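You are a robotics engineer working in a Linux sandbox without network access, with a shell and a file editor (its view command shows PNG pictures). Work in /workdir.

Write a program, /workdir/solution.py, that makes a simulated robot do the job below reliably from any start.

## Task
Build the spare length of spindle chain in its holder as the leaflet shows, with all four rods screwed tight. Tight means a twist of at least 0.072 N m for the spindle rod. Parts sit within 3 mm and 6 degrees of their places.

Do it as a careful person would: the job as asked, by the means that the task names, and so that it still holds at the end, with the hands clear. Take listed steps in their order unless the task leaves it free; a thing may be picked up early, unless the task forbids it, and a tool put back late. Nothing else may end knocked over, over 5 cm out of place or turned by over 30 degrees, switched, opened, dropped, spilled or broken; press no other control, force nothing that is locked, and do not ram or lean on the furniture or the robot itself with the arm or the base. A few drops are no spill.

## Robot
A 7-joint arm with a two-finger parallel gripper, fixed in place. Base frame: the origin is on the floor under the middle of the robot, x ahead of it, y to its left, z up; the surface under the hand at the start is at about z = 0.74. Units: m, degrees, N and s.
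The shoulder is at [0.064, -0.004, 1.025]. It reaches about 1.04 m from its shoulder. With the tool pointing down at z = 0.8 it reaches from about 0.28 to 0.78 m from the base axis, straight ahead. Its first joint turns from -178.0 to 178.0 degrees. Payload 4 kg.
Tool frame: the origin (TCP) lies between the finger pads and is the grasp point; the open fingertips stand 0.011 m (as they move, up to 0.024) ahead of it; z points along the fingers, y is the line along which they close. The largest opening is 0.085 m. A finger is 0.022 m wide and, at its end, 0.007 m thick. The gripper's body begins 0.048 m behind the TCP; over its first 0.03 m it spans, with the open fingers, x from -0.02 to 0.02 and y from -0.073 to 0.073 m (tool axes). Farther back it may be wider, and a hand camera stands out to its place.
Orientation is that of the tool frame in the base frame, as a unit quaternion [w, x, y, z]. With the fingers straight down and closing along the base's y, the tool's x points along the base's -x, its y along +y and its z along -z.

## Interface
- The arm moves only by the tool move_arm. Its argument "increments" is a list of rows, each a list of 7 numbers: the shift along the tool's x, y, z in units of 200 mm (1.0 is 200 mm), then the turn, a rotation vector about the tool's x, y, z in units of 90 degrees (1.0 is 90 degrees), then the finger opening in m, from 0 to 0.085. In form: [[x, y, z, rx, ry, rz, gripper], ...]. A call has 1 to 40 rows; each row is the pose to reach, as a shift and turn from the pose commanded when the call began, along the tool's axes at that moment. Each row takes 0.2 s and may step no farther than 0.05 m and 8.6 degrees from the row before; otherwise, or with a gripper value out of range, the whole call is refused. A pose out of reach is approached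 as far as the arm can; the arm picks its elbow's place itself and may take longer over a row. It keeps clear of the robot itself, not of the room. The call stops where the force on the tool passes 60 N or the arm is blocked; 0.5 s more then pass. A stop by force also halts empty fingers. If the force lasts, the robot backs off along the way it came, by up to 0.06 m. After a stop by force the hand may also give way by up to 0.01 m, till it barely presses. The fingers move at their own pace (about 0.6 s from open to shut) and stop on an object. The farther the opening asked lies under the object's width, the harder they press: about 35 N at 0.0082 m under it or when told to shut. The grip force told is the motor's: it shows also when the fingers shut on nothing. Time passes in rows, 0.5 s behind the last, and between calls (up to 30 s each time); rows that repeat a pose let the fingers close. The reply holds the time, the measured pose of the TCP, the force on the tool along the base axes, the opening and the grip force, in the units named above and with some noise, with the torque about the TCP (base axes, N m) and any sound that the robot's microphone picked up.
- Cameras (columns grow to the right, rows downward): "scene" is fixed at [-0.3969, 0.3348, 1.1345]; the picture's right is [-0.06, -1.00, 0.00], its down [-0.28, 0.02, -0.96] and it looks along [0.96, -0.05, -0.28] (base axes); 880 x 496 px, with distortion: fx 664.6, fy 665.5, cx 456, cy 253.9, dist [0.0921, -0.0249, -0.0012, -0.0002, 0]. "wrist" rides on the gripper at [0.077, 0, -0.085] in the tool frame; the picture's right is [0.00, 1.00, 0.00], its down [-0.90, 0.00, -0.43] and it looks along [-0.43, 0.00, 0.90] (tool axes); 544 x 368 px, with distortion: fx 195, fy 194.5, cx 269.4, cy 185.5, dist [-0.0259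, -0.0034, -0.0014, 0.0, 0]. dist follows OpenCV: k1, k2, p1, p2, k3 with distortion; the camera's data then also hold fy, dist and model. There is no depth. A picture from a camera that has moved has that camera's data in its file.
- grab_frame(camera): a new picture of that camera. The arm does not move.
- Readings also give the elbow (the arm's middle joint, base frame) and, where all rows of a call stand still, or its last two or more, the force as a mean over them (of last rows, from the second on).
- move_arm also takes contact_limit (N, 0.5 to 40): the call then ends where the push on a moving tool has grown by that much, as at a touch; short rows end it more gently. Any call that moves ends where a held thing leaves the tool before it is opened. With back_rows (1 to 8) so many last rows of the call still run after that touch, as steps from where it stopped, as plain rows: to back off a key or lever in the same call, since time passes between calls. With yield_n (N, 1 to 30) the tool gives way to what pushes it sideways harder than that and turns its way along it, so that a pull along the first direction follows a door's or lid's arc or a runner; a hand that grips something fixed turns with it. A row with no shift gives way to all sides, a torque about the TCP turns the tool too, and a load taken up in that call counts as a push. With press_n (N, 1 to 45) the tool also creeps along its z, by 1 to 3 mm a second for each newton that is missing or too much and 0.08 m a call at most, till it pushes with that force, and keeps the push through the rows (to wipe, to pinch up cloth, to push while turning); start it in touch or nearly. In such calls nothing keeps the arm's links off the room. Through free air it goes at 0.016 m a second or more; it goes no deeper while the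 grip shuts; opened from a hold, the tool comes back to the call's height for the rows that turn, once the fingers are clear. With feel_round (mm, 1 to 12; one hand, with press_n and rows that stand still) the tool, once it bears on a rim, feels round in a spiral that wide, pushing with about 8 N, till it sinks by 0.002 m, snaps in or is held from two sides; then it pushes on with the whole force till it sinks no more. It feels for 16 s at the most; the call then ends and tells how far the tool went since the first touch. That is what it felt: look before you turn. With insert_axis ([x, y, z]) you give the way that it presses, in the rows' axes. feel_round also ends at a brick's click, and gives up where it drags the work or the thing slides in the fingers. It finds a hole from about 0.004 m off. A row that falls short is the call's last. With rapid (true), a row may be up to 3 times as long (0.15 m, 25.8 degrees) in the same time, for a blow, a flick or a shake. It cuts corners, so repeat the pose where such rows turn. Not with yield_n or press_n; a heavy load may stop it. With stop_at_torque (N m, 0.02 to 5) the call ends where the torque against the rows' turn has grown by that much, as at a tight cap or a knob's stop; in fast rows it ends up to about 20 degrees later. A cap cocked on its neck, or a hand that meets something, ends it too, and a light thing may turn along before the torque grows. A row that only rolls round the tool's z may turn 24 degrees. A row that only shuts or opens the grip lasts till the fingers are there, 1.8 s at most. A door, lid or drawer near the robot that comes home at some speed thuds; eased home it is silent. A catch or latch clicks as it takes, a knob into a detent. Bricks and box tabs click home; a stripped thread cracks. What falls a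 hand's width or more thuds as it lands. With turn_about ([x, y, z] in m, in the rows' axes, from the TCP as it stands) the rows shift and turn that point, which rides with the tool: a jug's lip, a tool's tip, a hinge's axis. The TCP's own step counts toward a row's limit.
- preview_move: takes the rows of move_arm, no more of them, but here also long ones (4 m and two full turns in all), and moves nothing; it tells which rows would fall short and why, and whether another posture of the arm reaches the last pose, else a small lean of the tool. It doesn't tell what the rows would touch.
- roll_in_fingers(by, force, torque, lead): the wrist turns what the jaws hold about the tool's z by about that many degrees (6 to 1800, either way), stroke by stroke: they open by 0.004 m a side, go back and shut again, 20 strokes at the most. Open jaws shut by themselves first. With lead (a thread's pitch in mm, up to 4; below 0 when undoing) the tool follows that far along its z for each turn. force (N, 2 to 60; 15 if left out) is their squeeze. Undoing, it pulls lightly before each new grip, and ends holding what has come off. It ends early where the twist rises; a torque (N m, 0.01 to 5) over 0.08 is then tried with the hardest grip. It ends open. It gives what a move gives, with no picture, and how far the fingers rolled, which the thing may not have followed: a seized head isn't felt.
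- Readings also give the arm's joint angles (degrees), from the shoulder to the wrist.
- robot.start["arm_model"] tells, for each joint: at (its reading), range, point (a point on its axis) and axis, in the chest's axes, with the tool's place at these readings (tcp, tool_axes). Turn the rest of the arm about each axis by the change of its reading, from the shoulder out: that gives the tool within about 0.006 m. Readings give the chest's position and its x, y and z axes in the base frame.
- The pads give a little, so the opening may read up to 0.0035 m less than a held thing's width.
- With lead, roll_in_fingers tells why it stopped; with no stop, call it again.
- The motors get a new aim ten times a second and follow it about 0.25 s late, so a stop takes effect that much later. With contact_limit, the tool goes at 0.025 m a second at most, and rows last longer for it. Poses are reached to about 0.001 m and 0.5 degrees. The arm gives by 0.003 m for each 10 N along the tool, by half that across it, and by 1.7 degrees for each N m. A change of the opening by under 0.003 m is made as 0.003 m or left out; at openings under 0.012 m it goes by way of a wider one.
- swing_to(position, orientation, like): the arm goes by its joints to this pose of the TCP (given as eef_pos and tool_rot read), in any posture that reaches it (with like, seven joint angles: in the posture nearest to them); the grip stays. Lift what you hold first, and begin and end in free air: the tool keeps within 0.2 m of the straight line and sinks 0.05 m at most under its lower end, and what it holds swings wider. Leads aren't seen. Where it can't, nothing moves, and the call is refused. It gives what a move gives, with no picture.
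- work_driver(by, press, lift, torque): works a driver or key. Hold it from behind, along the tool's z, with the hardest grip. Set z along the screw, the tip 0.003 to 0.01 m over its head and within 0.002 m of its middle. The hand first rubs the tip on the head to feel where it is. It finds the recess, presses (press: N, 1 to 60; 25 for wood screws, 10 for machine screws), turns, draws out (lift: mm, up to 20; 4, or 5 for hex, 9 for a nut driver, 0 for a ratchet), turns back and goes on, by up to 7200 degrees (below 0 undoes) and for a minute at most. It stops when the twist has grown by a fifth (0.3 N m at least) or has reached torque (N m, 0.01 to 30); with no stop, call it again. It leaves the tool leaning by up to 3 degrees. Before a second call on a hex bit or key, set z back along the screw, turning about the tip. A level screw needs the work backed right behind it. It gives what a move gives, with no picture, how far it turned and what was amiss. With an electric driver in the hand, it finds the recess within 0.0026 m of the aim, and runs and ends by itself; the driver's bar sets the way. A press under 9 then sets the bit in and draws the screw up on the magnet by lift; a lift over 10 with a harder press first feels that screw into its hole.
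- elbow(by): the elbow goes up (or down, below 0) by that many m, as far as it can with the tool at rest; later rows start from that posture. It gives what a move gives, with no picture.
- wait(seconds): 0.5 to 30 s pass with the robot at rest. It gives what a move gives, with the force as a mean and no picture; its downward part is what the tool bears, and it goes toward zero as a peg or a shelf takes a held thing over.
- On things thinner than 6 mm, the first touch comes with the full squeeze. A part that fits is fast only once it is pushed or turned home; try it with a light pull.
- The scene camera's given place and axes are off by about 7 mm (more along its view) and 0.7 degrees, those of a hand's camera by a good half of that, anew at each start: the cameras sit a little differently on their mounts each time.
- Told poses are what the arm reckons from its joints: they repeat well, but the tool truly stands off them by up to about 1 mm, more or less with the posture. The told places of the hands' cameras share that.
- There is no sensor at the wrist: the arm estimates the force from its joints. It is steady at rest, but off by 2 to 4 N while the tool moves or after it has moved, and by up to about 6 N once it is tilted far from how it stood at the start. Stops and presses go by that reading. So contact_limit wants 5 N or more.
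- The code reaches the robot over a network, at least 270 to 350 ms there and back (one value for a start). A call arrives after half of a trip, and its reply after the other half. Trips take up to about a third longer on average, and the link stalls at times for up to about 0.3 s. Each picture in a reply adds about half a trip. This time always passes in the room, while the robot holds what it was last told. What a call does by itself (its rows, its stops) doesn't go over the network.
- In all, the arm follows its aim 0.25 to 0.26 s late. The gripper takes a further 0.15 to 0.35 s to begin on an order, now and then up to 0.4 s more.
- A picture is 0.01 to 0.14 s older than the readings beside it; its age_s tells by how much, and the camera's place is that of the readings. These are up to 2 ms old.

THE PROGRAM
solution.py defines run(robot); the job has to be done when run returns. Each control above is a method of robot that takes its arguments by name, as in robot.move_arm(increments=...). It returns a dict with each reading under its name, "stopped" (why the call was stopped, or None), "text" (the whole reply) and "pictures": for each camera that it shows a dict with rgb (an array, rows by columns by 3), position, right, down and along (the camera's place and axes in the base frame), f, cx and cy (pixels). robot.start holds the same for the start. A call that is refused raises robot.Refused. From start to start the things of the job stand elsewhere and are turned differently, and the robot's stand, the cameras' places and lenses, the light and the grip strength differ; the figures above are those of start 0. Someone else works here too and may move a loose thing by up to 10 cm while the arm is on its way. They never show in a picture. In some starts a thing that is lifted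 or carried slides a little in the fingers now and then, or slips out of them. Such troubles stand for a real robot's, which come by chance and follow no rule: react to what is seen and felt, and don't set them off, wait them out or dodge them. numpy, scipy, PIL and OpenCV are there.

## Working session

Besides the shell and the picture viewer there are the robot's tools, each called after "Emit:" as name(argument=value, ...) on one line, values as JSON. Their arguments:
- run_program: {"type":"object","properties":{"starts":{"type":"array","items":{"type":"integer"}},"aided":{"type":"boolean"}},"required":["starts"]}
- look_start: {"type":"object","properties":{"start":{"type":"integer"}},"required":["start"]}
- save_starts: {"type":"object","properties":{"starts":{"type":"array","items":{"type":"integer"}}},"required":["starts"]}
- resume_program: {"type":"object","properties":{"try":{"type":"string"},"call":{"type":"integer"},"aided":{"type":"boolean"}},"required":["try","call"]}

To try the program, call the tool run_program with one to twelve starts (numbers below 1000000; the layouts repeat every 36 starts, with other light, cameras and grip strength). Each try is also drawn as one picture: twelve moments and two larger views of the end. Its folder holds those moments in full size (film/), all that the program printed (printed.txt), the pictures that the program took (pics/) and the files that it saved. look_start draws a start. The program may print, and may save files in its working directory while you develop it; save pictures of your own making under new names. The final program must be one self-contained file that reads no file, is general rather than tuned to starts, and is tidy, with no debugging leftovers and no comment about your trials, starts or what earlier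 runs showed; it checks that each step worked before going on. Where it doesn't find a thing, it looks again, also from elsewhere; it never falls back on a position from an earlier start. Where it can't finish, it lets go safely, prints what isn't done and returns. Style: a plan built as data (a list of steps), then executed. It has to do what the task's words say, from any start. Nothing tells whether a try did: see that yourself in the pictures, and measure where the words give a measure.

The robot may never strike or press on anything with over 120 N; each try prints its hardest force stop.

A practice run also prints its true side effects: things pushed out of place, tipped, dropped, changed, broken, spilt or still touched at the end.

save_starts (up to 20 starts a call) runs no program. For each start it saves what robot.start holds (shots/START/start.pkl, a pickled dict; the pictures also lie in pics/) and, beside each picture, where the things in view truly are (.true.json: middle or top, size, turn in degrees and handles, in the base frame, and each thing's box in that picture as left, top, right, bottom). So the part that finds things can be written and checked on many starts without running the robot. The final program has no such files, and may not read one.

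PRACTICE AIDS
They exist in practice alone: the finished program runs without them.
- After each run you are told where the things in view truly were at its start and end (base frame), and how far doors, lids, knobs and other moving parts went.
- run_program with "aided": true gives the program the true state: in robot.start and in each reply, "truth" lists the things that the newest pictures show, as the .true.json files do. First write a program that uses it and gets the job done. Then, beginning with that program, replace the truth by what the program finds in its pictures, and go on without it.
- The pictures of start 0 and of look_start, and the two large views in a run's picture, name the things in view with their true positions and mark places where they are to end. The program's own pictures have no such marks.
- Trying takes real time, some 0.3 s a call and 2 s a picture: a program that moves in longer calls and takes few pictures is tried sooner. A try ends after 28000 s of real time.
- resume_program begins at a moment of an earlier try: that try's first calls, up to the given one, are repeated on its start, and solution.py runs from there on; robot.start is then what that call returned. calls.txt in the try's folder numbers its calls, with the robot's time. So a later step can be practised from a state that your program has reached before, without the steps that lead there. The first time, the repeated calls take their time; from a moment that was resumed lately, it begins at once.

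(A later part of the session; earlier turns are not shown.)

```bash
cd /workdir; diff -rq src backup/src_v9 | wc -l; tail -28 runs/037_start14/log.txt | cut -c1-230; tail -22 runs/037_start14/calls.txt | awk '{printf "%s:%s:%s ", $1,int($2),$4}'; echo; grep -n "stray\|stock\|located" runs/037_start9/log.txt | sed -n 4,16p | cut -c1-200; grep -h "swing_to" runs/0[23]*/log.txt | cut -c1-120 | head -20
```

```text
6
spindle rod: the spindle rod has been moved to open mat and has to be found again
   398 stray [0.2637 0.4636 0.7461] [ 0.69  0.72 -0.02] 0.8603
   398 stray [0.2637 0.4636 0.7461] [ 0.69  0.72 -0.02] 0.8603
   398 stray [0.0841 0.4567 0.7617] [-0.03  0.31  0.95] 0.4576
   398 stray [0.1809 0.3517 0.728 ] [0.08 0.2  0.98] 0.5093
   398 stray [0.2637 0.4636 0.7461] [ 0.69  0.72 -0.02] 0.8603
   398 stock True [([0.518, 0.535, 0.74], 1.0, 0, 0), ([0.427, 0.332, 0.74], 1.0, 0, 0), ([0.687, 0.31, 0.745], 0.95, 0, 0), ([0.272, 0.472, 0.74], 0.82, 1, 0)]
   405 touch False [0.3 0.7 7.3|0.1 0.0 -0.1]
   405 press -6.577 0
   413 located [0.264 0.464 0.746] [0.263 0.463 0.746] 0.7538 88 False
   413 stock [([0.518, 0.535, 0.74], 1.0, 0, 0), ([0.427, 0.332, 0.74], 1.0, 0, 0), ([0.687, 0.31, 0.745], 0.95, 0, 0), ([0.271, 0.472, 0.74], 0.75, 1, 0)]
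true [((0.264, 0.463, 0.746), 91)]
found 4 [([0.263, 0.463, 0.746], 92, False)]
   415 look [-0.1 -0.0 -1.0|0.0 -0.1 0.0] 0.7793 9.808 0 10 -20
   420 reach False [-0.5 -0.1 0.5|-0.1 0.2 -0.0] 0.1658
   421 grip 0.0109 44.1
   424 put [0.54058852 0.34154342 0.76633908] [0.0 -0.3 -0.2|-0.1 0.1 -0.1] 0 -125
   430 look [-0.7 0.0 1.4|0.0 -0.0 0.0] 0.6855 10 55 11 57
   435 reach True [-1.1 0.3 0.3|0.1 0.3 -0.1] 0.09991
   437 grip 0.0112 43.4
  ! 439 move_arm None ['out of reach, approached as far as the arm can: row 18 (row 18: joint 6, 7 at its end (1 is at the shoulder); short by 0.01 m and 9.0 degrees)'] [49.5, 80.2, 101.5, 51.6, 92.0, -117.5, -175.0]
spindle rod: the arm did not get where it was sent
  ! 440 move_arm None ['out of reach, approached as far as the arm can: row 2 (row 2: joint 6, 7 at its end (1 is at the shoulder); short by 0.023 m and 0.0 degrees)'] [49.2, 77.3, 99.3, 50.2, 95.2, -117.6, -175.6]
  ! 441 move_arm None ['out of reach, approached as far as the arm can: row 7 (row 7: joint 6, 7 at its end (1 is at the shoulder); short by 0.032 m and 0.0 degrees)'] [56.8, 42.4, 77.7, 58.2, 137.8, -117.5, -175.4]
spindle rod: it found no way there; nothing moved
spindle rod: it found no way there; nothing moved
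spindle rod: it found no way there; nothing moved
LOST
425:919:move_arm 426:920:move_arm 427:922:move_arm 428:927:move_arm 429:929:move_arm 430:930:grab_frame 431:931:move_arm 432:932:move_arm 433:933:move_arm 434:934:move_arm 435:939:move_arm 436:940:move_arm 437:942:move_arm 438:943:move_arm 439:948:move_arm 440:949:move_arm 441:952:move_arm 442:953:move_arm 443:955:move_arm 444:956:move_arm 445:957:move_arm 446:958:move_arm 
16:   126 stray [0.5285 0.4659 0.7455] [-1.    0.02 -0.02] 0.857
17:   126 stock True [([0.687, 0.239, 0.745], 0.94, 0, 0), ([0.619, 0.307, 0.745], 0.93, 0, 0), ([0.653, 0.273, 0.745], 0.9, 0, 0), ([0.517, 0.466, 0.74], 0.83, 1, 0)]
20:   141 located [0.528 0.466 0.746] [0.528 0.466 0.746] 0.5704 88 False
21:   141 stock [([0.687, 0.239, 0.745], 0.94, 0, 0), ([0.619, 0.307, 0.745], 0.93, 0, 0), ([0.653, 0.273, 0.745], 0.9, 0, 0), ([0.517, 0.466, 0.74], 0.57, 1, 0)]
33:   186 stray [0.3967 0.4269 0.7664] [-0.52 -0.85  0.  ] 0.843
34:   186 stray [0.3967 0.4269 0.7664] [-0.52 -0.85  0.  ] 0.8428
35:   186 stray [0.3967 0.4269 0.7664] [-0.52 -0.85  0.  ] 0.8428
36:   186 stock True [([0.54, 0.442, 0.74], 1.0, 0, 0), ([0.687, 0.24, 0.745], 0.94, 0, 0), ([0.653, 0.273, 0.745], 0.9, 0, 0), ([0.408, 0.382, 0.74], 0.25, 1, 0)]
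39:   201 located [0.4   0.391 0.746] [0.403 0.392 0.746] 0.8684 88 False
40:   201 stock [([0.54, 0.442, 0.74], 1.0, 0, 0), ([0.687, 0.24, 0.745], 0.94, 0, 0), ([0.653, 0.273, 0.745], 0.9, 0, 0), ([0.41, 0.384, 0.74], 0.87, 1, 0)]
45:   253 stray [0.3966 0.4268 0.7663] [-0.52 -0.85 -0.  ] 0.8266
46:   253 stray [0.3966 0.4268 0.7663] [-0.52 -0.85 -0.  ] 0.8254
47:   253 stray [0.2584 0.2241 0.8408] [-0.29 -0.02 -0.96] 0.3287
  ! 414 swing_to None [] [1.7, 1.0, -25.7, 89.1, 0.5, 90.2, 0.0]
  ! 160 swing_to None [] [17.5, 0.3, -9.0, 89.6, 0.1, 90.1, 0.2]
  ! 333 swing_to None [] [26.9, 1.0, -25.2, 89.1, 0.7, 90.2, -0.4]
  ! 291 swing_to None [] [34.9, 1.0, -28.7, 89.1, 0.4, 90.0, 0.1]
  ! 138 swing_to None [] [8.5, 0.6, -18.1, 89.4, 0.2, 90.1, 0.3]
  ! 280 swing_to None [] [18.7, 0.6, -15.4, 89.4, 0.2, 90.2, 0.2]
  ! 626 swing_to None [] [9.7, 0.3, -14.2, 89.6, 0.3, 89.9, 0.3]
  ! 4 swing_to None [] [-24.2, 1.1, -35.0, 89.1, 0.6, 89.9, 0.1]
  ! 81 swing_to None [] [-18.0, 0.4, -14.9, 89.6, -0.1, 89.8, 0.2]
  ! 430 swing_to None [] [-2.4, 0.9, -22.0, 89.1, 0.2, 90.3, 0.1]
  ! 4 swing_to None [] [-31.7, 1.0, -35.0, 89.2, 0.7, 89.9, -0.3]
  ! 4 swing_to None [] [-27.1, 1.1, -35.8, 89.1, 0.6, 90.0, 0.1]
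  ! 157 swing_to None [] [23.2, 0.9, -24.5, 89.1, 0.5, 90.2, -0.2]
  ! 4 swing_to None [] [-27.8, 1.1, -32.7, 89.1, 0.5, 90.0, -0.1]
  ! 256 swing_to None [] [-35.4, 0.1, -8.8, 89.8, 0.1, 89.8, 0.2]
  ! 4 swing_to None [] [22.8, -0.6, 24.3, 90.6, 0.0, 90.1, 0.4]
  ! 4 swing_to None [] [-23.6, 1.0, -37.2, 89.2, 0.8, 89.8, -0.2]
  ! 4 swing_to None [] [-45.6, 1.3, -39.8, 89.0, 0.9, 89.9, -0.5]
  ! 25 swing_to None [] [50.3, 1.0, -24.0, 89.1, 0.6, 90.2, -0.3]
  ! 4 swing_to None [] [-15.4, 0.8, -26.4, 89.3, 0.3, 89.9, 0.1]
```

View /workdir/runs/037_start14/film.png

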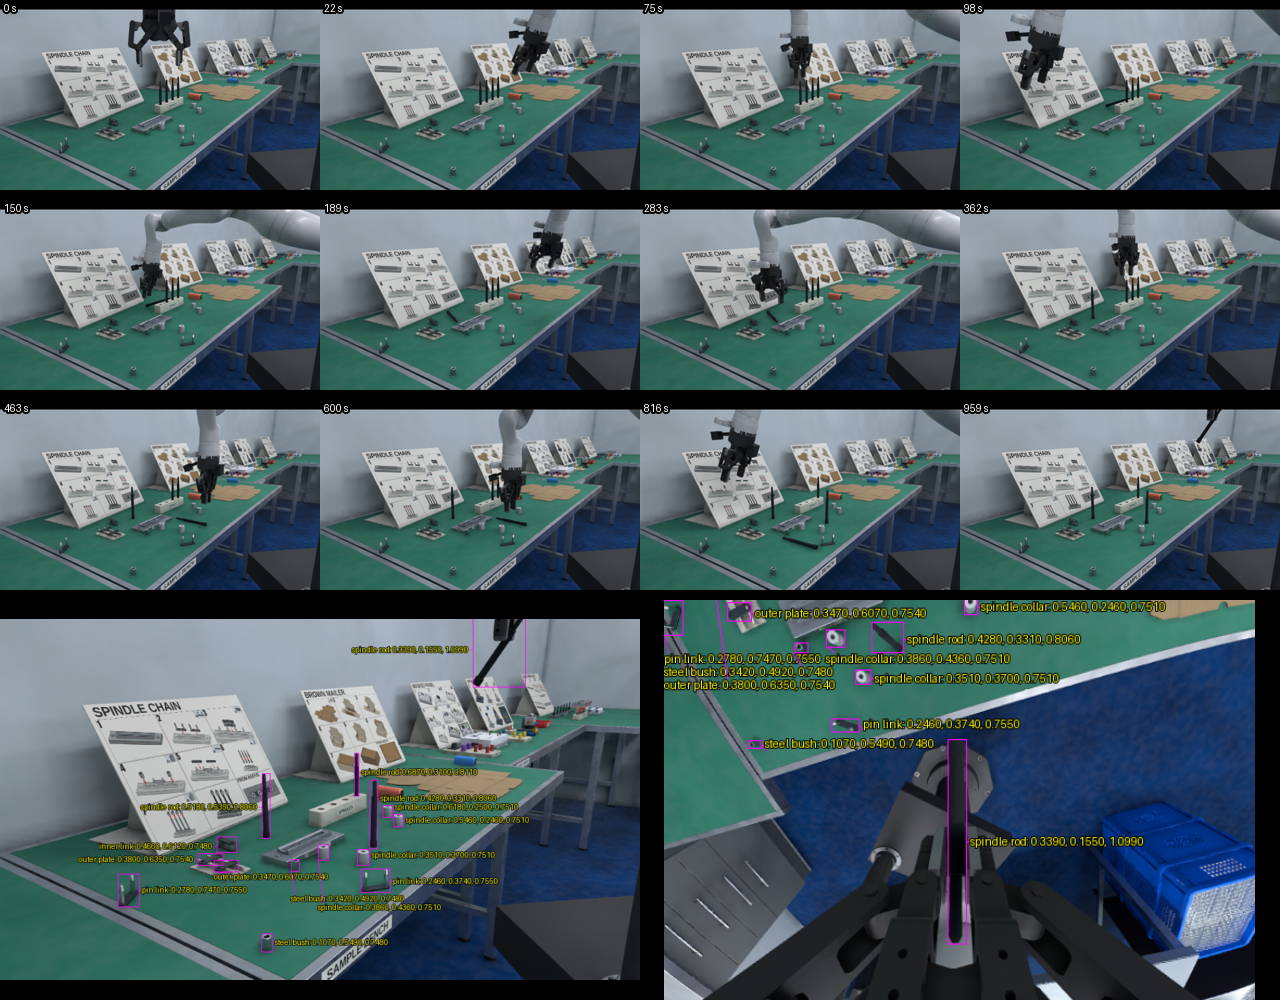

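```bash
cd /workdir; ls; wc -l src/*.py; cat build.sh; cat src/c_*.py
```

```text
backup
build.sh
dev
exp
pics
runs
shots
solution.py
src
start0
tools_layout.py
  310 src/a_geometry.py
  150 src/b_arm.py
  260 src/c_camera.py
  291 src/d_finder.py
  182 src/e_bench.py
  137 src/f_grasp.py
   64 src/g_eyes.py
  154 src/h_hands.py
  311 src/i_job.py
 1859 total
#!/bin/bash
# build.sh [extra files...]  -> solution.py ; without extras the dev lines (note(...), '# dev') are stripped
cd /workdir
if [ $# -eq 0 ]; then cat src/[a-z]_*.py | grep -vE '^\s*note\(|# dev$' > solution.py; else cat src/[a-z]_*.py "$@" > solution.py; fi
python3 -c "import ast;ast.parse(open('solution.py').read())"
# ---------------------------------------------------------------- the hand camera

def sample(image, pixels):
    flat = pixels.reshape(-1, 2).astype(np.float32)
    padded = np.resize(flat, (-(-len(flat) // 1024), 1024, 2))
    values = cv2.remap(image, padded, None, cv2.INTER_LINEAR, borderMode=cv2.BORDER_REPLICATE)
    return values.reshape(-1, *image.shape[2:])[:len(flat)].reshape(pixels.shape[:-1] + image.shape[2:])


def told_pose(picture):
    u, _, v = np.linalg.svd(np.array([picture['right'], picture['down'], picture['along']]).T)
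    return Pose(picture['position'], u @ v)


class Camera:
    """What is known of the hand camera: its told mount and the correction found for it.

    The correction holds a shift, a turn, a change of the focal length and one of the centre.
    """

    def __init__(self):
        self.correction = np.zeros(9)
        self.mounts = []

    def note_mount(self, tool, picture):
        mount = tool.inverse() @ told_pose(picture)
        self.mounts.append(np.r_[mount.p, rotvec(mount.R)])

    @property
    def told_mount(self):
        return Pose().nudged(np.mean(self.mounts, 0))

    @property
    def mount(self):
        return self.told_mount.nudged(self.correction)


class View:
    """One picture of the hand camera, with the maps that the measurements use."""

    def __init__(self, picture, camera, opening):
        self.camera, self.opening, self.told = camera, opening, told_pose(picture)
        self.focal = np.array([picture['f'], picture.get('fy', picture['f'])])
        self.centre = np.array([picture['cx'], picture['cy']])
        self.dist = picture.get('dist', np.zeros(5))
        self.rgb = np.asarray(picture['rgb'])
        image = cv2.GaussianBlur(self.rgb.astype(np.float32), (0, 0), 0.6)
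        red, green, blue = np.log(np.moveaxis(image, 2, 0) + 6)
        greenish = (green - red > 0.3) & (blue - green < 0.08)
        mat = np.median(image[greenish], 0) if greenish.sum() > 500 else np.array([50.0, 115.0, 90.0])
        mat_red, mat_green, mat_blue = np.log(mat + 6)
        self.bare = (np.clip(((green - red) / (mat_green - mat_red) - 0.3) / 0.45, 0, 1)
                     * np.clip((0.3 - (blue - green) + (mat_blue - mat_green)) / 0.12, 0, 1)).astype(np.float32)
        self.light = np.log((image.mean(2) + 6) / (mat.mean() + 6)).astype(np.float32)
        self.warmth = (red - blue - 0.25 * (mat_red - mat_blue)).astype(np.float32)
        tone = np.sqrt((image + 6) / np.float32(mat.mean() + 6))
        tone = np.dstack([tone, 1.5 * (tone[..., 1] - tone[..., 0])])
        gx, gy = (cv2.Sobel(tone, cv2.CV_32F, *order, ksize=3) / 8 for order in ((1, 0), (0, 1)))
        self.slopes = np.dstack([(gx * gx).sum(2), (gx * gy).sum(2), (gy * gy).sum(2)]) / 3

    @property
    def eye(self):
        return self.told.nudged(self.camera.correction)

    @property
    def tool(self):
        return self.told @ self.camera.told_mount.inverse()

    def project(self, points):
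        x, y, z = np.moveaxis(self.eye.into(points), -1, 0)
        x, y = (np.clip(value / np.maximum(z, 1e-3), -1.7, 1.7) for value in (x, y))
        k1, k2, p1, p2, k3 = self.dist
        rr = np.minimum(x * x + y * y, 3.6)
        gain = 1 + rr * (k1 + rr * (k2 + rr * k3))
        bent = np.stack([x * gain + 2 * p1 * x * y + p2 * (rr + 2 * x * x),
                         y * gain + p1 * (rr + 2 * y * y) + 2 * p2 * x * y], -1)
        return bent * self.focal * (1 + self.camera.correction[6]) + self.centre + self.camera.correction[7:]

    def in_frame(self, pixels, border=4):
        return ((pixels > border) & (pixels < np.array(self.rgb.shape[1::-1]) - 1 - border)).all(-1)

    def past_hand(self, points, margin=0.7 * MM):
        """Whether the line of sight to each point misses the fingers and the gripper's body."""
        tool = self.tool
        start = tool.into(self.eye.p)
        ray = tool.into(points) - start
        ray = np.where(abs(ray) < 1e-9, 1e-9, ray)
        free = np.ones(points.shape[:-1], bool)
        for low, high in hand_boxes(self.opening)[:-2]:
            a, b = (low - margin - start) / ray, (high + margin - start) / ray
            free &= np.maximum(np.minimum(a, b).max(-1), 0) > np.minimum(np.maximum(a, b).min(-1), 1)
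        return free

    def edge_strength(self, pixels, normals):
        xx, xy, yy = np.moveaxis(sample(self.slopes, pixels), -1, 0)
        nx, ny = normals[..., 0], normals[..., 1]
        return np.sqrt(np.maximum(xx * nx * nx + 2 * xy * nx * ny + yy * ny * ny, 0))


# ---------------------------------------------------------------- fitting shapes to edges

CLEAR_EDGE = 0.03
SIGHT_STEPS = np.r_[0.6, 1.2, 2, 3:20:1.5, 20:60:3, 60:170:5] * MM


class Contour:
    """The edges of a shape that one view can see, and where the picture has them."""

    def __init__(self, view, shape, pose, hiders=(), above=-np.inf):
        self.view = view
        points, tangents = shape.edges(pose.into(view.eye.p))
        world = pose.out(points)
        sight = view.eye.p - world
        steps = (sight / length(sight)[:, None])[:, None] * SIGHT_STEPS[:, None]
        lines = world[:, None] + steps
        hidden = shape.contains(pose.into(lines)).any(1)
        if shape.black:
            hidden |= shape.contains(pose.into(world[:, None] - steps)).any(1)
        for thing in hiders:
            hidden |= thing.shape.contains(thing.pose.into(lines)).any(1)
        pixels = view.project(world)
        keep = ~hidden & view.past_hand(world) & view.in_frame(pixels) & (world[:, 2] > above)
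        along = view.project(pose.out(points + 0.1 * MM * tangents)) - pixels
        self.points = points[keep]
        self.normals = (along[:, ::-1] * [1, -1] / (length(along)[:, None] + 1e-12))[keep]
        self.targets, self.weights = pixels[keep], np.zeros(keep.sum())

    def pixels(self, pose):
        return self.view.project(pose.out(self.points))

    def snap(self, pose, reach):
        """Find the picture's edge for each point, at most reach pixels from where it should be."""
        if not len(self.points):
            return
        pixels, offsets = self.pixels(pose), np.arange(-reach - 0.5, reach + 0.6, 0.5)
        strength = self.view.edge_strength(pixels[:, None] + offsets[:, None] * self.normals[:, None],
                                           self.normals[:, None])
        before, here, after = strength[:, :-2], strength[:, 1:-1], strength[:, 2:]
        merit = np.sqrt(here) * np.exp(-0.7 * (offsets[1:-1] / reach) ** 2) * ((here >= before) & (here > after))
        pick = np.arange(len(pixels)), merit.argmax(1)
        near = offsets[1:-1][pick[1]]
        a, b, c = (self.view.edge_strength(pixels + (near + step)[:, None] * self.normals, self.normals)
                   for step in (-0.8, 0, 0.8))
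        offset = near + 0.8 * np.clip(0.5 * (a - c) / np.minimum(a - 2 * b + c, -1e-6), -0.6, 0.6)
        self.targets = pixels + offset[:, None] * self.normals
        self.weights = np.clip(b / CLEAR_EDGE - 0.3, 0, 1) * (merit[pick] > 0)

    def misses(self, pose):
        return ((self.pixels(pose) - self.targets) * self.normals).sum(1)


def refine(contours, place, values, spread, scale):
    """One robust least-squares step on the contours' misses, with a Gaussian prior round 0.

    place turns the values into the shape's pose; misses far over scale (pixels) count little.
    A view counts as a dozen measurements, since the errors along one edge go together.
    """
    def misses(trial):
        pose = place(trial)
        return np.concatenate([contour.misses(pose) for contour in contours])

    free = np.flatnonzero(spread)
    trust = np.concatenate([contour.weights * min(1, 12 / max(1, len(contour.weights))) for contour in contours])
    miss = misses(values)
    slope = np.stack([(misses(values + step) - miss) * 1e3 for step in np.diag(spread)[free] * 1e-3], 1)
    change = np.zeros(len(free))
    for _ in range(4):
        weight = trust / 0.25 ** 2 / (1 + ((miss + slope @ change) / scale) ** 2)
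        change = -np.linalg.solve(slope.T @ (slope * weight[:, None]) + np.eye(len(free)),
                                  slope.T @ (weight * miss) + values[free] / spread[free])
    values = values.copy()
    values[free] += change * spread[free]
    return values


def converge(contours, place, values, spread, reaches):
    for reach in reaches:
        for contour in contours:
            contour.snap(place(values), reach)
        values = refine(contours, place, values, spread, 0.3 * reach)
    return values


def agreement(contours, pose):
    """The share of the contours' points that lie on a clear edge of the pictures."""
    for contour in contours:
        contour.snap(pose, 1.5)
    hits = np.concatenate([contour.weights * (abs(contour.misses(pose)) < 0.9) for contour in contours])
    return hits.sum() / max(len(hits), 12)


def fit(views, shape, pose, spread, search=(), frame=None, **sight):
    """The pose at which a shape's edges match the pictures best, and how well they match.

    spread tells how far the pose may be off, as shifts (mm) and turns (degrees) in its own axes
    or those of frame; search lists (axis, range, step) in the same units for a coarse search first.
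    """
    units, frame = np.repeat([MM, DEG], 3), frame or pose
    within = frame.inverse() @ pose

    def place(values):
        return frame.nudged(values) @ within

    def contours_at(values):
        return [Contour(view, shape, place(values), **sight) for view in views]

    values = np.zeros(6)
    contours = contours_at(values)
    if sum(len(contour.points) for contour in contours) < 8:
        return pose, 0.0
    if search:
        axes = [axis for axis, _, _ in search]
        grid = np.stack(np.meshgrid(*(np.arange(-far, far + step / 2, step) for _, far, step in search)), -1)
        grid = grid.reshape(-1, len(axes)) * units[axes]
        merit = np.zeros(len(grid))
        for contour in (contour for contour in contours if len(contour.points)):
            pixels = contour.pixels(pose)
            slope = np.stack([contour.pixels(place(np.eye(6)[axis] * 1e-4)) - pixels for axis in axes]) * 1e4
            for piece in (slice(first, first + 2000) for first in range(0, len(grid), 2000)):
                strength = contour.view.edge_strength(pixels + np.tensordot(grid[piece], slope, 1), contour.normals)
                merit[piece] += np.tanh(strength / (2 * CLEAR_EDGE)).sum(1)
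        merit *= 1 - 0.02 * ((grid / (np.array(spread) * units)[axes]) ** 2).sum(1)
        values[axes] = grid[merit.argmax()]
        contours = contours_at(values)
    values = converge(contours, place, values, np.array(spread) * units, (2.5, 2.0))
    contours = contours_at(values)
    values = converge(contours, place, values, np.array(spread) * units, (1.5, 1.5))
    return place(values), agreement(contours, place(values))


def sight_holder(view, guess):
    """Where one picture puts the holder, from a guess that may be some centimetres off."""
    return fit([view], HOLDER_BLOCK, guess, (20, 20, 10, 0, 0, 6),
               search=((0, 27, 1.5), (1, 27, 1.5), (2, 16, 8), (5, 7.5, 1.5)))


def calibrate(camera, near_views, far_views, holder):
    """Fit the camera's correction and the holder's pose together; returns that pose and its match."""
    spread = np.r_[np.array([6, 6, 10]) * MM, [1 * DEG] * 3, 0.002, 0.6, 0.6,
                   np.array([30, 30, 1]) * MM, 0, 0, 10 * DEG]
    origin = holder.at_height(SURFACE_GUESS + HOLDER_TOP)

    def place(values):
        camera.correction = values[:9]
        return origin.nudged(values[9:])

    values, contours = np.zeros(15), []
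    for view in near_views:
        sighted, _ = sight_holder(view, place(values))
        contours.append(Contour(view, HOLDER, sighted))
        contours[-1].snap(sighted, 1.5)
    for scale in (20, 6, 2, 1):
        values = refine(contours, place, values, spread, scale)
    all_views = near_views + far_views
    for views, reaches in ((near_views, (3, 2)), (all_views, (3, 2)), (all_views, (1.5, 1.5))):
        contours = [Contour(view, HOLDER, place(values)) for view in views]
        values = converge(contours, place, values, spread, reaches)
    return place(values), agreement(contours, place(values))
```

```bash
cd /workdir; cat src/b_*.py src/d_*.py
```

```text
# ---------------------------------------------------------------- the arm

class Arm:
    """Moves the tool to poses of the base frame and keeps the newest reading."""

    def __init__(self, robot):
        self.robot, self.reading = robot, robot.start
        self.aim = self.pose
        self.grip = min(0.085, self.reading['opening'])
        model = robot.start['arm_model']
        points = np.array(model['point']) + robot.start['chest position']
        self.shoulder = np.array([*points[0, :2], points[1, 2]])
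        self.upper_arm, self.forearm = length(points[3] - points[1]), length(points[5] - points[3])
        self.hand_length = length(points[5] - robot.start['chest position'] - model['tcp'])

    @property
    def pose(self):
        w, x, y, z = self.reading['tool_rot']
        return Pose(self.reading['eef_pos'], Rotation.from_quat([x, y, z, w]).as_matrix())

    @property
    def opening(self):
        return self.reading['opening']

    @property
    def stopped(self):
        return bool(self.reading['stopped'])

    def bearing(self, point):
        return np.arctan2(point[1] - self.shoulder[1], point[0] - self.shoulder[0])

    def twist(self, pose):
        """The hand's yaw against the arm's bearing; the last joint ends near half a turn of it."""
        return wrap(np.arctan2(pose.R[0, 1], -pose.R[1, 1]) - self.bearing(pose.p))

    def posture(self, pose):
        """The joint angles in degrees that hold a pose with the elbow straight up."""
        wrist = pose.out([0, 0, -self.hand_length]) - self.shoulder
        upper, fore = self.upper_arm, self.forearm
        elbow = np.arccos(np.clip((wrist @ wrist - upper ** 2 - fore ** 2) / (2 * upper * fore), -1, 1))
        lift = np.arctan2(length(wrist[:2]), wrist[2]) - np.arctan2(fore * np.sin(elbow), upper + fore * np.cos(elbow))
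        bearing = np.arctan2(wrist[1], wrist[0])
        hand = turn([0, -lift - elbow, 0]) @ turn(-UP * bearing) @ pose.R
        return np.array([bearing, lift, 0, elbow, -np.arctan2(hand[1, 2], hand[0, 2]),
                         np.arccos(np.clip(hand[2, 2], -1, 1)), np.arctan2(hand[2, 1], hand[2, 0])]) / DEG

    def passes(self, pose):
        """Whether the elbow allows a pose and the wrist stays well bent, so that it cannot flip."""
        _, _, _, elbow, roll, bend, _ = self.posture(pose)
        return 21 < elbow < 141 and abs(roll) < 120 and 10 + abs(roll) / 4 < bend < 110

    def reaches(self, pose):
        return self.passes(pose) and max(abs(self.twist(pose)) / DEG, abs(self.posture(pose)[6])) < 155

    def pulled_in(self, pose):
        """The nearest pose towards or away from the base that the arm passes."""
        outward = level(pose.p - self.shoulder)
        moved = (pose.shifted(outward * shift) for shift in sorted(np.arange(-20, 20) / 100, key=abs))
        return next(filter(self.passes, moved), pose)

    def way(self, start, end, step=0.045, sweep=8.0 * DEG):
        """Poses along a straight line; the yaw goes round the way that the last joint allows."""
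        joint = self.reading['joint angles'][6] * DEG
        wound = joint + wrap(self.twist(start) - joint) if start is self.aim else self.twist(start)
        swing = wrap(self.bearing(end.p) - self.bearing(start.p)) + self.twist(end) - wound
        if length(rotvec(start.R.T @ end.R)) < 1 * DEG and length(end.p - start.p) < 0.1:
            swing = 0.0
        rest = rotvec(start.R.T @ turn(-UP * swing) @ end.R)
        count = int(np.ceil(max(length(end.p - start.p) / step, np.hypot(swing, length(rest)) * 1.05 / sweep, 1)))
        return [Pose(start.p + (end.p - start.p) * share, turn(UP * swing * share) @ start.R @ turn(rest * share))
                for share in np.arange(1, count + 1) / count]

    def rows(self, poses):
        moves = [self.aim.inverse() @ pose for pose in poses]
        return [[*map(float, move.p / 0.2), *map(float, rotvec(move.R) / (np.pi / 2)), float(self.grip)]
                for move in moves]

    def take(self, reading, aim=None):
        """Keep a reply; where the tool is not at the aim, the robot has dropped that aim too."""
        self.reading = reading
        if 'left the tool' in (reading['stopped'] or ''):
            self.aim = self.pose
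            raise Slip('the part slipped out of the fingers')
        miss = aim and aim.inverse() @ self.pose
        if not miss or self.stopped or length(miss.p) > 3 * MM or length(rotvec(miss.R)) > 1.2 * DEG:
            self.aim = self.pose
        else:
            self.aim = aim.nudged(0.3 * np.r_[miss.p, rotvec(miss.R)])

    def move(self, *goals, grip=None, step=0.045, **options):
        """Go through the goals in straight lines; true if the tool got to the last one."""
        self.grip = self.grip if grip is None else grip
        poses = [self.aim]
        for goal in goals:
            poses += self.way(poses[-1], goal, step)
        poses = poses[1:]
        while poses:
            count = 40 if self.turns_little(poses[:40]) else 18
            batch, poses = poses[:count], poses[count:]
            self.take(self.robot.move_arm(increments=self.rows(batch), **options), batch[-1])
            if self.stopped or length(self.pose.p - batch[-1].p) > 6 * MM:
                return False
        return length(rotvec(self.pose.R.T @ goals[-1].R)) < 2 * DEG

    def turns_little(self, poses):
        return all(length(rotvec(self.aim.R.T @ pose.R)) < 150 * DEG for pose in poses)

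    def go(self, *goals, **options):
        if not (self.move(*goals, **options) or not self.stopped and self.nearly_at(goals[-1])
                and self.move(goals[-1], **options)):
            raise Trouble(self.reading['stopped'] or 'the arm did not get where it was sent')

    def nearly_at(self, pose):
        return length(self.pose.p - pose.p) < 15 * MM

    def settle(self, goal, within=0.3 * MM):
        """Go to a pose and correct what the readings show of a sideways miss."""
        self.go(goal)
        for _ in range(3):
            miss = (goal.p - self.pose.p) * [1, 1, 0]
            if length(miss) < within:
                break
            self.go(self.aim.shifted(0.8 * miss))

    def lower(self, goal, limit=8.0, step=2 * MM):
        """Go slowly to a pose; true if something was touched on the way."""
        self.move(goal, step=step, contact_limit=limit)
        return self.stopped or length(self.pose.p - goal.p) > 2.5 * MM

    def set_grip(self, opening):
        self.move(self.aim, grip=min(max(opening, 0.0), 0.085))

    def rise_to(self, z):
        if self.aim.p[2] < z - 5 * MM:
            self.move(self.pulled_in(self.aim.at_height(z)))

    def straighten(self):
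        """Bring an arm that has folded some odd way back to its usual posture, high over the bench."""
        joints = self.reading['joint angles']
        if abs(joints[2]) < 55 and abs(joints[4]) < 120 and joints[5] > 0:
            return
        side = upright(self.shoulder, self.bearing(self.aim.p))
        high = Pose(side.out([self.forearm, 0, self.upper_arm - self.hand_length]), hand_axes(side.yaw))
        self.rise_to(high.p[2])
        self.move(high)
        orientation = np.roll(Rotation.from_matrix(high.R).as_quat(), 1)
        self.take(self.robot.swing_to(position=high.p.tolist(), orientation=orientation.tolist(),
                                      like=self.posture(high).tolist()))


# ---------------------------------------------------------------- finding things on the bench

class Chart:
    """Views laid over a level grid round a pose, so that what lies at a given height lines up."""

    def __init__(self, views, origin, half_x, half_y, cell):
        self.views, self.origin, self.cell = views, origin, cell
        x, y = np.meshgrid(np.arange(-half_x, half_x, cell), np.arange(-half_y, half_y, cell))
        self.points = origin.out(np.stack([x, y, 0 * x], -1))
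        self.layers = {}

    def weight(self, view, points):
        """How much a view counts at each point: near and steep views count most."""
        coarse = points[::4, ::4]
        seen = view.past_hand(coarse, 3 * MM) & view.in_frame(view.project(coarse), 8)
        sight = view.eye.p - coarse
        weight = seen * (sight[..., 2] / length(sight)) ** 2 * (0.2 / length(sight)) ** 2
        return cv2.resize(weight.astype(np.float32), points.shape[1::-1])

    def looks(self, height):
        points = self.points + UP * height
        for view in self.views:
            yield self.weight(view, points), sample(np.dstack([1 - view.bare, view.light, view.warmth]),
                                                    view.project(points))

    def layer(self, height):
        """Means over the views of cover (0 for bare mat), light and warmth, and where any view sees."""
        if height not in self.layers:
            total, weights = 0, 1e-6
            for weight, values in self.looks(height):
                total, weights = total + weight[..., None] * values, weights + weight
            self.layers[height] = (*np.moveaxis(total / weights[..., None], -1, 0), weights > 0.01)
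        return self.layers[height]

    def mean_over(self, image, region, size, yaw=0.0):
        """The mean of a map over region(x, y) (mm, within size), turned by yaw, round each cell."""
        count = int(size * MM / self.cell) + 1
        x, y = np.meshgrid(*[np.arange(-count, count + 1) * self.cell / MM] * 2)
        kernel = region(x * np.cos(yaw) + y * np.sin(yaw), y * np.cos(yaw) - x * np.sin(yaw)).astype(np.float32)
        return cv2.filter2D(np.ascontiguousarray(image, np.float32), -1, kernel / kernel.sum())

    def peaks(self, score, least, apart):
        """Local bests of a score map, best first, as (row, column)."""
        size = 2 * int(apart / self.cell) + 1
        best = (score >= cv2.dilate(score, np.ones((size, size), np.uint8))) & (score > least)
        return sorted(map(tuple, np.argwhere(best)), key=lambda at: -score[at])

    def best_turned(self, rate, step, period=np.pi):
        """The best score over all yaws of a thing that looks alike after period, and its yaw."""
        yaws = np.arange(0, period - 1e-6, step)
        scores = np.stack([rate(yaw) for yaw in yaws])
        return scores.max(0), yaws[scores.argmax(0)] + self.origin.yaw


def ramp(value, low, high):
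    return np.clip((value - low) / (high - low), 0, 1)


def band(inner, outer, half_x=0.0, half_y=0.0):
    """The region between two distances from a point, a line or a rectangle."""
    def region(x, y):
        off = np.hypot(np.maximum(abs(x) - half_x, 0), np.maximum(abs(y) - half_y, 0))
        return (off >= inner) & (off <= outer)
    return region


def spot(at, radius):
    return lambda x, y: np.hypot(x - at, y) <= radius


def holder_candidates(view):
    """Poses at which a picture shows a cool grey slab of the holder's size on the mat."""
    chart = Chart([view], upright([*view.tool.p[:2], SURFACE_GUESS]), 0.6, 0.6, 3 * MM)
    cover, light, warmth, seen = chart.layer(HOLDER_TOP)
    steel = seen * cover * ramp(light, -0.6, -0.2) * ramp(warmth, 0.25, 0.1) + 0.4 * ~seen
    bare = seen * (1 - cover) + 0.4 * ~seen
    score, yaws = chart.best_turned(lambda yaw: chart.mean_over(steel, band(0, 0, 86, 27), 92, yaw)
                                    * chart.mean_over(bare, band(7, 17, 90, 30), 114, yaw), 5 * DEG)
    return [upright(chart.points[at] + UP * HOLDER_TOP, yaws[at]) for at in chart.peaks(score, 0.35, 0.06)[:3]]


def ring_score(chart, height, bore, radius):
    """How much each cell looks like the middle of a light ring with a dark bore."""
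    cover, light, _, seen = chart.layer(height)
    face, size = band(bore + 0.6, radius - 0.8), radius + 7
    contrast = chart.mean_over(light, face, size) - chart.mean_over(light, band(0, bore - 1.2), size)
    covered = chart.mean_over(cover, face, size)
    around = chart.mean_over(cover, band(radius + 2.5, radius + 6), size)
    even = np.min([chart.mean_over(cover, lambda x, y: face(x, y) & (x > abs(y)), size, quarter * np.pi / 2)
                   for quarter in range(4)], 0)
    return seen * ramp(contrast, 0.03, 0.45) * ramp(even, 0.2, 0.8) * ramp(covered - around, 0.1, 0.65)


def plate_score(chart, yaw):
    """How much each cell looks like the middle of a dark, cool plate on a lighter, warmer rest."""
    cover, light, warmth, seen = chart.layer(REST_HEIGHT + 3 * MM)

    def mean(image, region):
        return chart.mean_over(image, region, 32, yaw)

    def contrast(image, inner, half_x):
        sides = [mean(image, lambda x, y: (abs(x) < half_x) & (abs(y - at) < 2)) for at in (-11, 11)]
        return np.minimum(*sides) - mean(image, inner)

    holes = np.mean([mean(light, spot(x, 2)) for x in ENDS], 0) - mean(light, band(0, 5, 7))
    return (seen * ramp(contrast(light, band(0, 6, HALF_PITCH), 24), 0.1, 0.8) * ramp(holes, -0.2, 0.2)
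            * ramp(contrast(warmth, band(0, 5, 7), 12), 0.02, 0.25) * ramp(mean(cover, band(9, 13, 7)), 0.4, 0.8))


def link_score(chart, kind, yaw):
    """How much each cell looks like the middle of a link that stands on the mat."""
    cover, light, _, seen = chart.layer(3 * MM if kind == 'pin link' else 17 * MM)

    def mean(image, region):
        return chart.mean_over(image, region, 32, yaw)

    face = band(0, 5.5, 7)
    body = ramp(mean(cover, band(0, 6, HALF_PITCH)) - mean(cover, band(9, 13, HALF_PITCH)), 0.2, 0.8)
    body *= seen * ramp(mean(cover, face), 0.5, 0.9) * ramp(mean(light, face), 0.75, 0.45)
    if kind == 'inner link':
        rims = [mean(light, lambda x, y: band(4, 6)(x - at, y)) - mean(light, spot(at, 2.2)) for at in ENDS]
        return body * ramp(np.minimum(*rims), -0.1, 0.15)
    tip_cover, tip_light, _, _ = chart.layer(PIN_HEIGHT - 2 * MM)
    tips = [mean(tip_cover * ramp(tip_light, -0.35, 0.2), spot(x, 2)) for x in ENDS]
    return body * ramp(np.minimum(*tips), 0.0, 0.4)


def rod_score(chart):
    """How much each cell looks like the axis of a black rod that stands in the rack."""
    levels = []
    for height in (0.045, 0.07, 0.095):
        cover, light, _, seen = chart.layer(height)
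        dark = seen * cover * ramp(light, -0.15, -0.5)
        levels.append(chart.mean_over(dark, band(0, 3), 16) - 0.7 * chart.mean_over(dark, band(10, 15), 16))
    return ramp(np.min(levels, 0), 0.15, 0.95)


def standing_claims(chart, kind):
    """The spots of a chart that look most like a part of this kind as it is laid out."""
    cover, _, _, seen = chart.layer(3 * MM)
    bare = seen * (1 - cover)
    foot, yaws = np.zeros((2, *cover.shape))
    if kind == 'spindle rod':
        foot, score = ROD_FOOT_IN_RACK * (chart.mean_over(bare, band(10, 15), 16) < 0.4), rod_score(chart)
    elif kind == 'spindle collar':
        score = ring_score(chart, 22 * MM, 4.0, 10.0)
    elif kind == 'steel bush':
        score = ring_score(chart, 17 * MM, 3.4, 6.5)
    elif kind == 'outer plate':
        foot += REST_HEIGHT
        score, yaws = chart.best_turned(lambda yaw: plate_score(chart, yaw), 10 * DEG)
    else:
        score, yaws = chart.best_turned(lambda yaw: link_score(chart, kind, yaw), 10 * DEG)
    sides = [chart.mean_over(bare, lambda x, y: (np.hypot(x, y) < 70) & (x > 0), 70, yaw)
             for yaw in np.arange(8) * np.pi / 4]
    on_mat = ramp(np.mean(sides, 0), 0.1, 0.35) * np.clip(10 * np.min(sides, 0), 0.3, 1)
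    score = cv2.GaussianBlur((score * on_mat).astype(np.float32), (0, 0), 0.7)
    return [Thing(kind, upright(chart.points[at] + UP * foot[at], yaws[at]), score=score[at])
            for at in chart.peaks(score, 0.15, 8 * MM)[:14]]


def rests(kind):
    """The ways in which a dropped part may rest on the mat, each with a shift to its middle."""
    for rest in [FALLEN[kind]] + [Pose()] * (kind not in ('outer plate', 'spindle rod')):
        cloud = rest.out(SHAPES[kind].cloud)
        yield rest, Pose(-(cloud.min(0) + cloud.max(0)) / 2 * [1, 1, 0])


def dropped_claims(now, before, kind):
    """The spots where two charts from the same viewpoints differ by a part of this kind."""
    for rest, middle in rests(kind):
        cloud, total, weights = (middle @ rest).out(SHAPES[kind].cloud), 0, 1e-6
        height = cloud[:, 2].mean() + 3 * MM
        for (weight, new), (old_weight, old) in zip(now.looks(height), before.looks(height)):
            weight = np.minimum(weight, old_weight)
            change = np.maximum(new[..., 0] - old[..., 0], 1.5 * new[..., 0] * abs(new[..., 1] - old[..., 1]))
            total, weights = total + weight * np.log(np.clip(change, 0.1, 1)), weights + weight
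        change = np.exp(total / weights) * (weights > 0.01)

        def mean(inner, outer, yaw):
            def region(x, y):
                gap = footprint_gap(np.stack([x, y], -1) * MM, cloud) / MM
                return (gap >= inner) & (gap <= outer)
            return now.mean_over(change, region, length(cloud[:, :2]).max() / MM + 10, yaw)

        score, yaws = now.best_turned(lambda yaw: ramp(mean(0, 1, yaw) - mean(5, 9, yaw), 0.05, 0.6),
                                      10 * DEG, 2 * np.pi)
        for at in now.peaks(score, 0.1, 12 * MM)[:6]:
            yield Thing(kind, upright(now.points[at], yaws[at]) @ middle @ rest, rest, score[at])


def black_streaks(chart, known):
    """The middles and directions of long thin bodies, apart from known things, that all views show black."""
    heights, black = np.arange(10 * MM, 0.18, chart.cell), []
    for height in heights:
        seen, dark = np.swapaxes([(weight > 0.003, values[..., 0] * ramp(values[..., 1], -0.15, -0.5) > 0.4)
                                  for weight, values in chart.looks(height)], 0, 1)
        black.append((seen.sum(0) > 1) & (dark | ~seen).all(0))
    points, black = chart.points + UP * heights[:, None, None, None], np.array(black)
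    black[black] = cKDTree(np.vstack([thing.cloud for thing in known])).query(points[black])[0] > 8 * MM
    bodies = label(binary_dilation(black, iterations=2))[0][black]
    for body in (points[black][bodies == number] for number, size in Counter(bodies).most_common(12) if size > 20):
        variances, axes = np.linalg.eigh(np.cov(body.T))
        if variances[2] > (12 * MM) ** 2 and variances[1] < (8 * MM) ** 2:
            yield body.mean(0), axes[:, 2]


def stray_rods(chart, known):
    """Rods in any attitude: jammed askew in the rack, leaning on something or flat on the mat."""
    kind = 'spindle rod'
    for middle, axis in black_streaks(chart, known):
        views = best_views(chart.views, middle, 5)
        guesses = (upright(middle, np.arctan2(y, x)).nudged([0, 0, 0, 0, np.arccos(z), 0]) @ Pose(-66 * MM * UP)
                   for x, y, z in (axis, -axis))
        fits = (fit(views, SHAPES[kind], guess, (4, 4, 30, 5, 5, 0), ((0, 3, 1.5), (1, 3, 1.5), (2, 40, 2)),
                    hiders=known) for guess in guesses)
        pose, match = max(fits, key=lambda found: found[1])
        note('stray', np.round(pose.out(UP * 66.5 * MM), 4), np.round(pose.R[:, 2], 2), match)
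        if match > 0.6 and pose.R[2, 2] > np.cos(45 * DEG):
            yield Thing(kind, pose, score=match)
        elif match > 0.6:
            yield settled(Thing(kind, pose.spun(np.pi / 2), FALLEN[kind], match), chart.origin.p[2])


def settled(thing, mat):
    """A freely fitted part as it rests: flat on the mat, which is at that height, or propped on something."""
    base = upright(thing.base.p, thing.base.yaw)
    if thing.middle[2] < mat + Thing(thing.kind, thing.rest).middle[2] + 4.5 * MM:
        return replace(thing, pose=base.at_height(mat) @ thing.rest, propped=False)
    return replace(thing, rest=base.at_height(thing.cloud[:, 2].min()).inverse() @ thing.pose, propped=True)


def best_views(views, point, count=3):
    def worth(view):
        sight = view.eye.p - point
        seen = view.past_hand(point, 4 * MM) and view.in_frame(view.project(point), 12)
        return seen * sight[2] ** 2 / length(sight) ** 4
    return sorted(views, key=worth)[-count:]


def measure(views, thing, far=3):
    """Fit a thing that rests within far (mm) of where it is thought to; returns the match."""
    in_rack = thing.kind == 'spindle rod' and not thing.lying
    thing.pose, match = fit(views, thing.shape, thing.pose, (far, far, 0, 0, 0, 6 * thing.turns),
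                            search=((0, far, 0.75), (1, far, 0.75), (5, 9, 3))[:2 + thing.turns], frame=thing.base,
                            above=thing.pose.p[2] + RACK_HEIGHT - ROD_FOOT_IN_RACK if in_rack else -np.inf)
    return match


def locate(views, claim, holder, others):
    """The best fit round a claim of a part that lies free on the mat or is propped on something."""
    mat, hiders = holder.p[2] - HOLDER_TOP, others + [Thing('holder', holder)]
    kind, rod, fits = claim.kind, claim.kind == 'spindle rod', []
    spot, pitch = upright(claim.middle, claim.base.yaw).at_height(mat), 8 if rod else 20
    for rest, middle in rests(kind):
        turns = Thing(kind, rest, rest).turns
        yaws = (0, 180) if rod else range(0, 360 if kind == 'pin link' else 180, 20) if turns else (0,)
        for yaw, (slope, lift) in product(yaws, ((0, 0), (0, 12), (pitch, 0), (-pitch, 0))[:4 if turns else 2]):
            frame, propped = spot.spun(yaw * DEG) @ Pose(R=turn([0, slope * DEG, 0])), bool(slope or lift)
            thing = Thing(kind, frame @ middle @ rest, rest, propped=propped)
            rise = mat + lift * MM - thing.cloud[:, 2].min()
            search = [(0, 21 if rod else 10.5, 1.5), (1, 9, 1.5)] + [(5, 9, 3)] * turns
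            search += [(2, 4, 2), (4, pitch / 3, pitch / 6 if rod else pitch / 3)][:propped * (1 + turns)]
            spread = (12, 8, 5 * propped, 8 * propped * (not thing.shape.round), 10 * propped * turns, 10 * turns)
            thing.pose, match = fit(views, thing.shape, thing.pose.raised(rise), spread, search, frame.raised(rise),
                                    hiders=hiders)
            thing.score = (match - 0.1 * propped) * all(apart(thing, other) for other in others)
            fits.append(thing)
    thing = max(fits, key=lambda thing: thing.score)
    return settled(thing, mat) if thing.propped else thing


def footprint_gap(points, cloud):
    """The level distance from each point to the nearest point of a cloud."""
    return cKDTree(cloud[:, :2]).query(points[..., :2])[0]


def apart(thing, other):
    """Whether two finds can be two parts, not one part found twice."""
    gaps = footprint_gap(thing.cloud, other.cloud)
    return gaps.mean() > 6 * MM and (thing.fallen or other.fallen or gaps.min() > 2 * MM)


def rated(views, thing):
    """A claim, measured and scored by how well the edges in the views bear it out."""
    match = measure(best_views(views, thing.base.p, 5 if thing.kind == 'spindle rod' else 3), thing)
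    trust = (0.7 if thing.kind == 'steel bush' else 1) * (1 if match > 0.4 else 0.4)
    thing.score = np.sqrt(thing.score) * match * trust
    return thing
```

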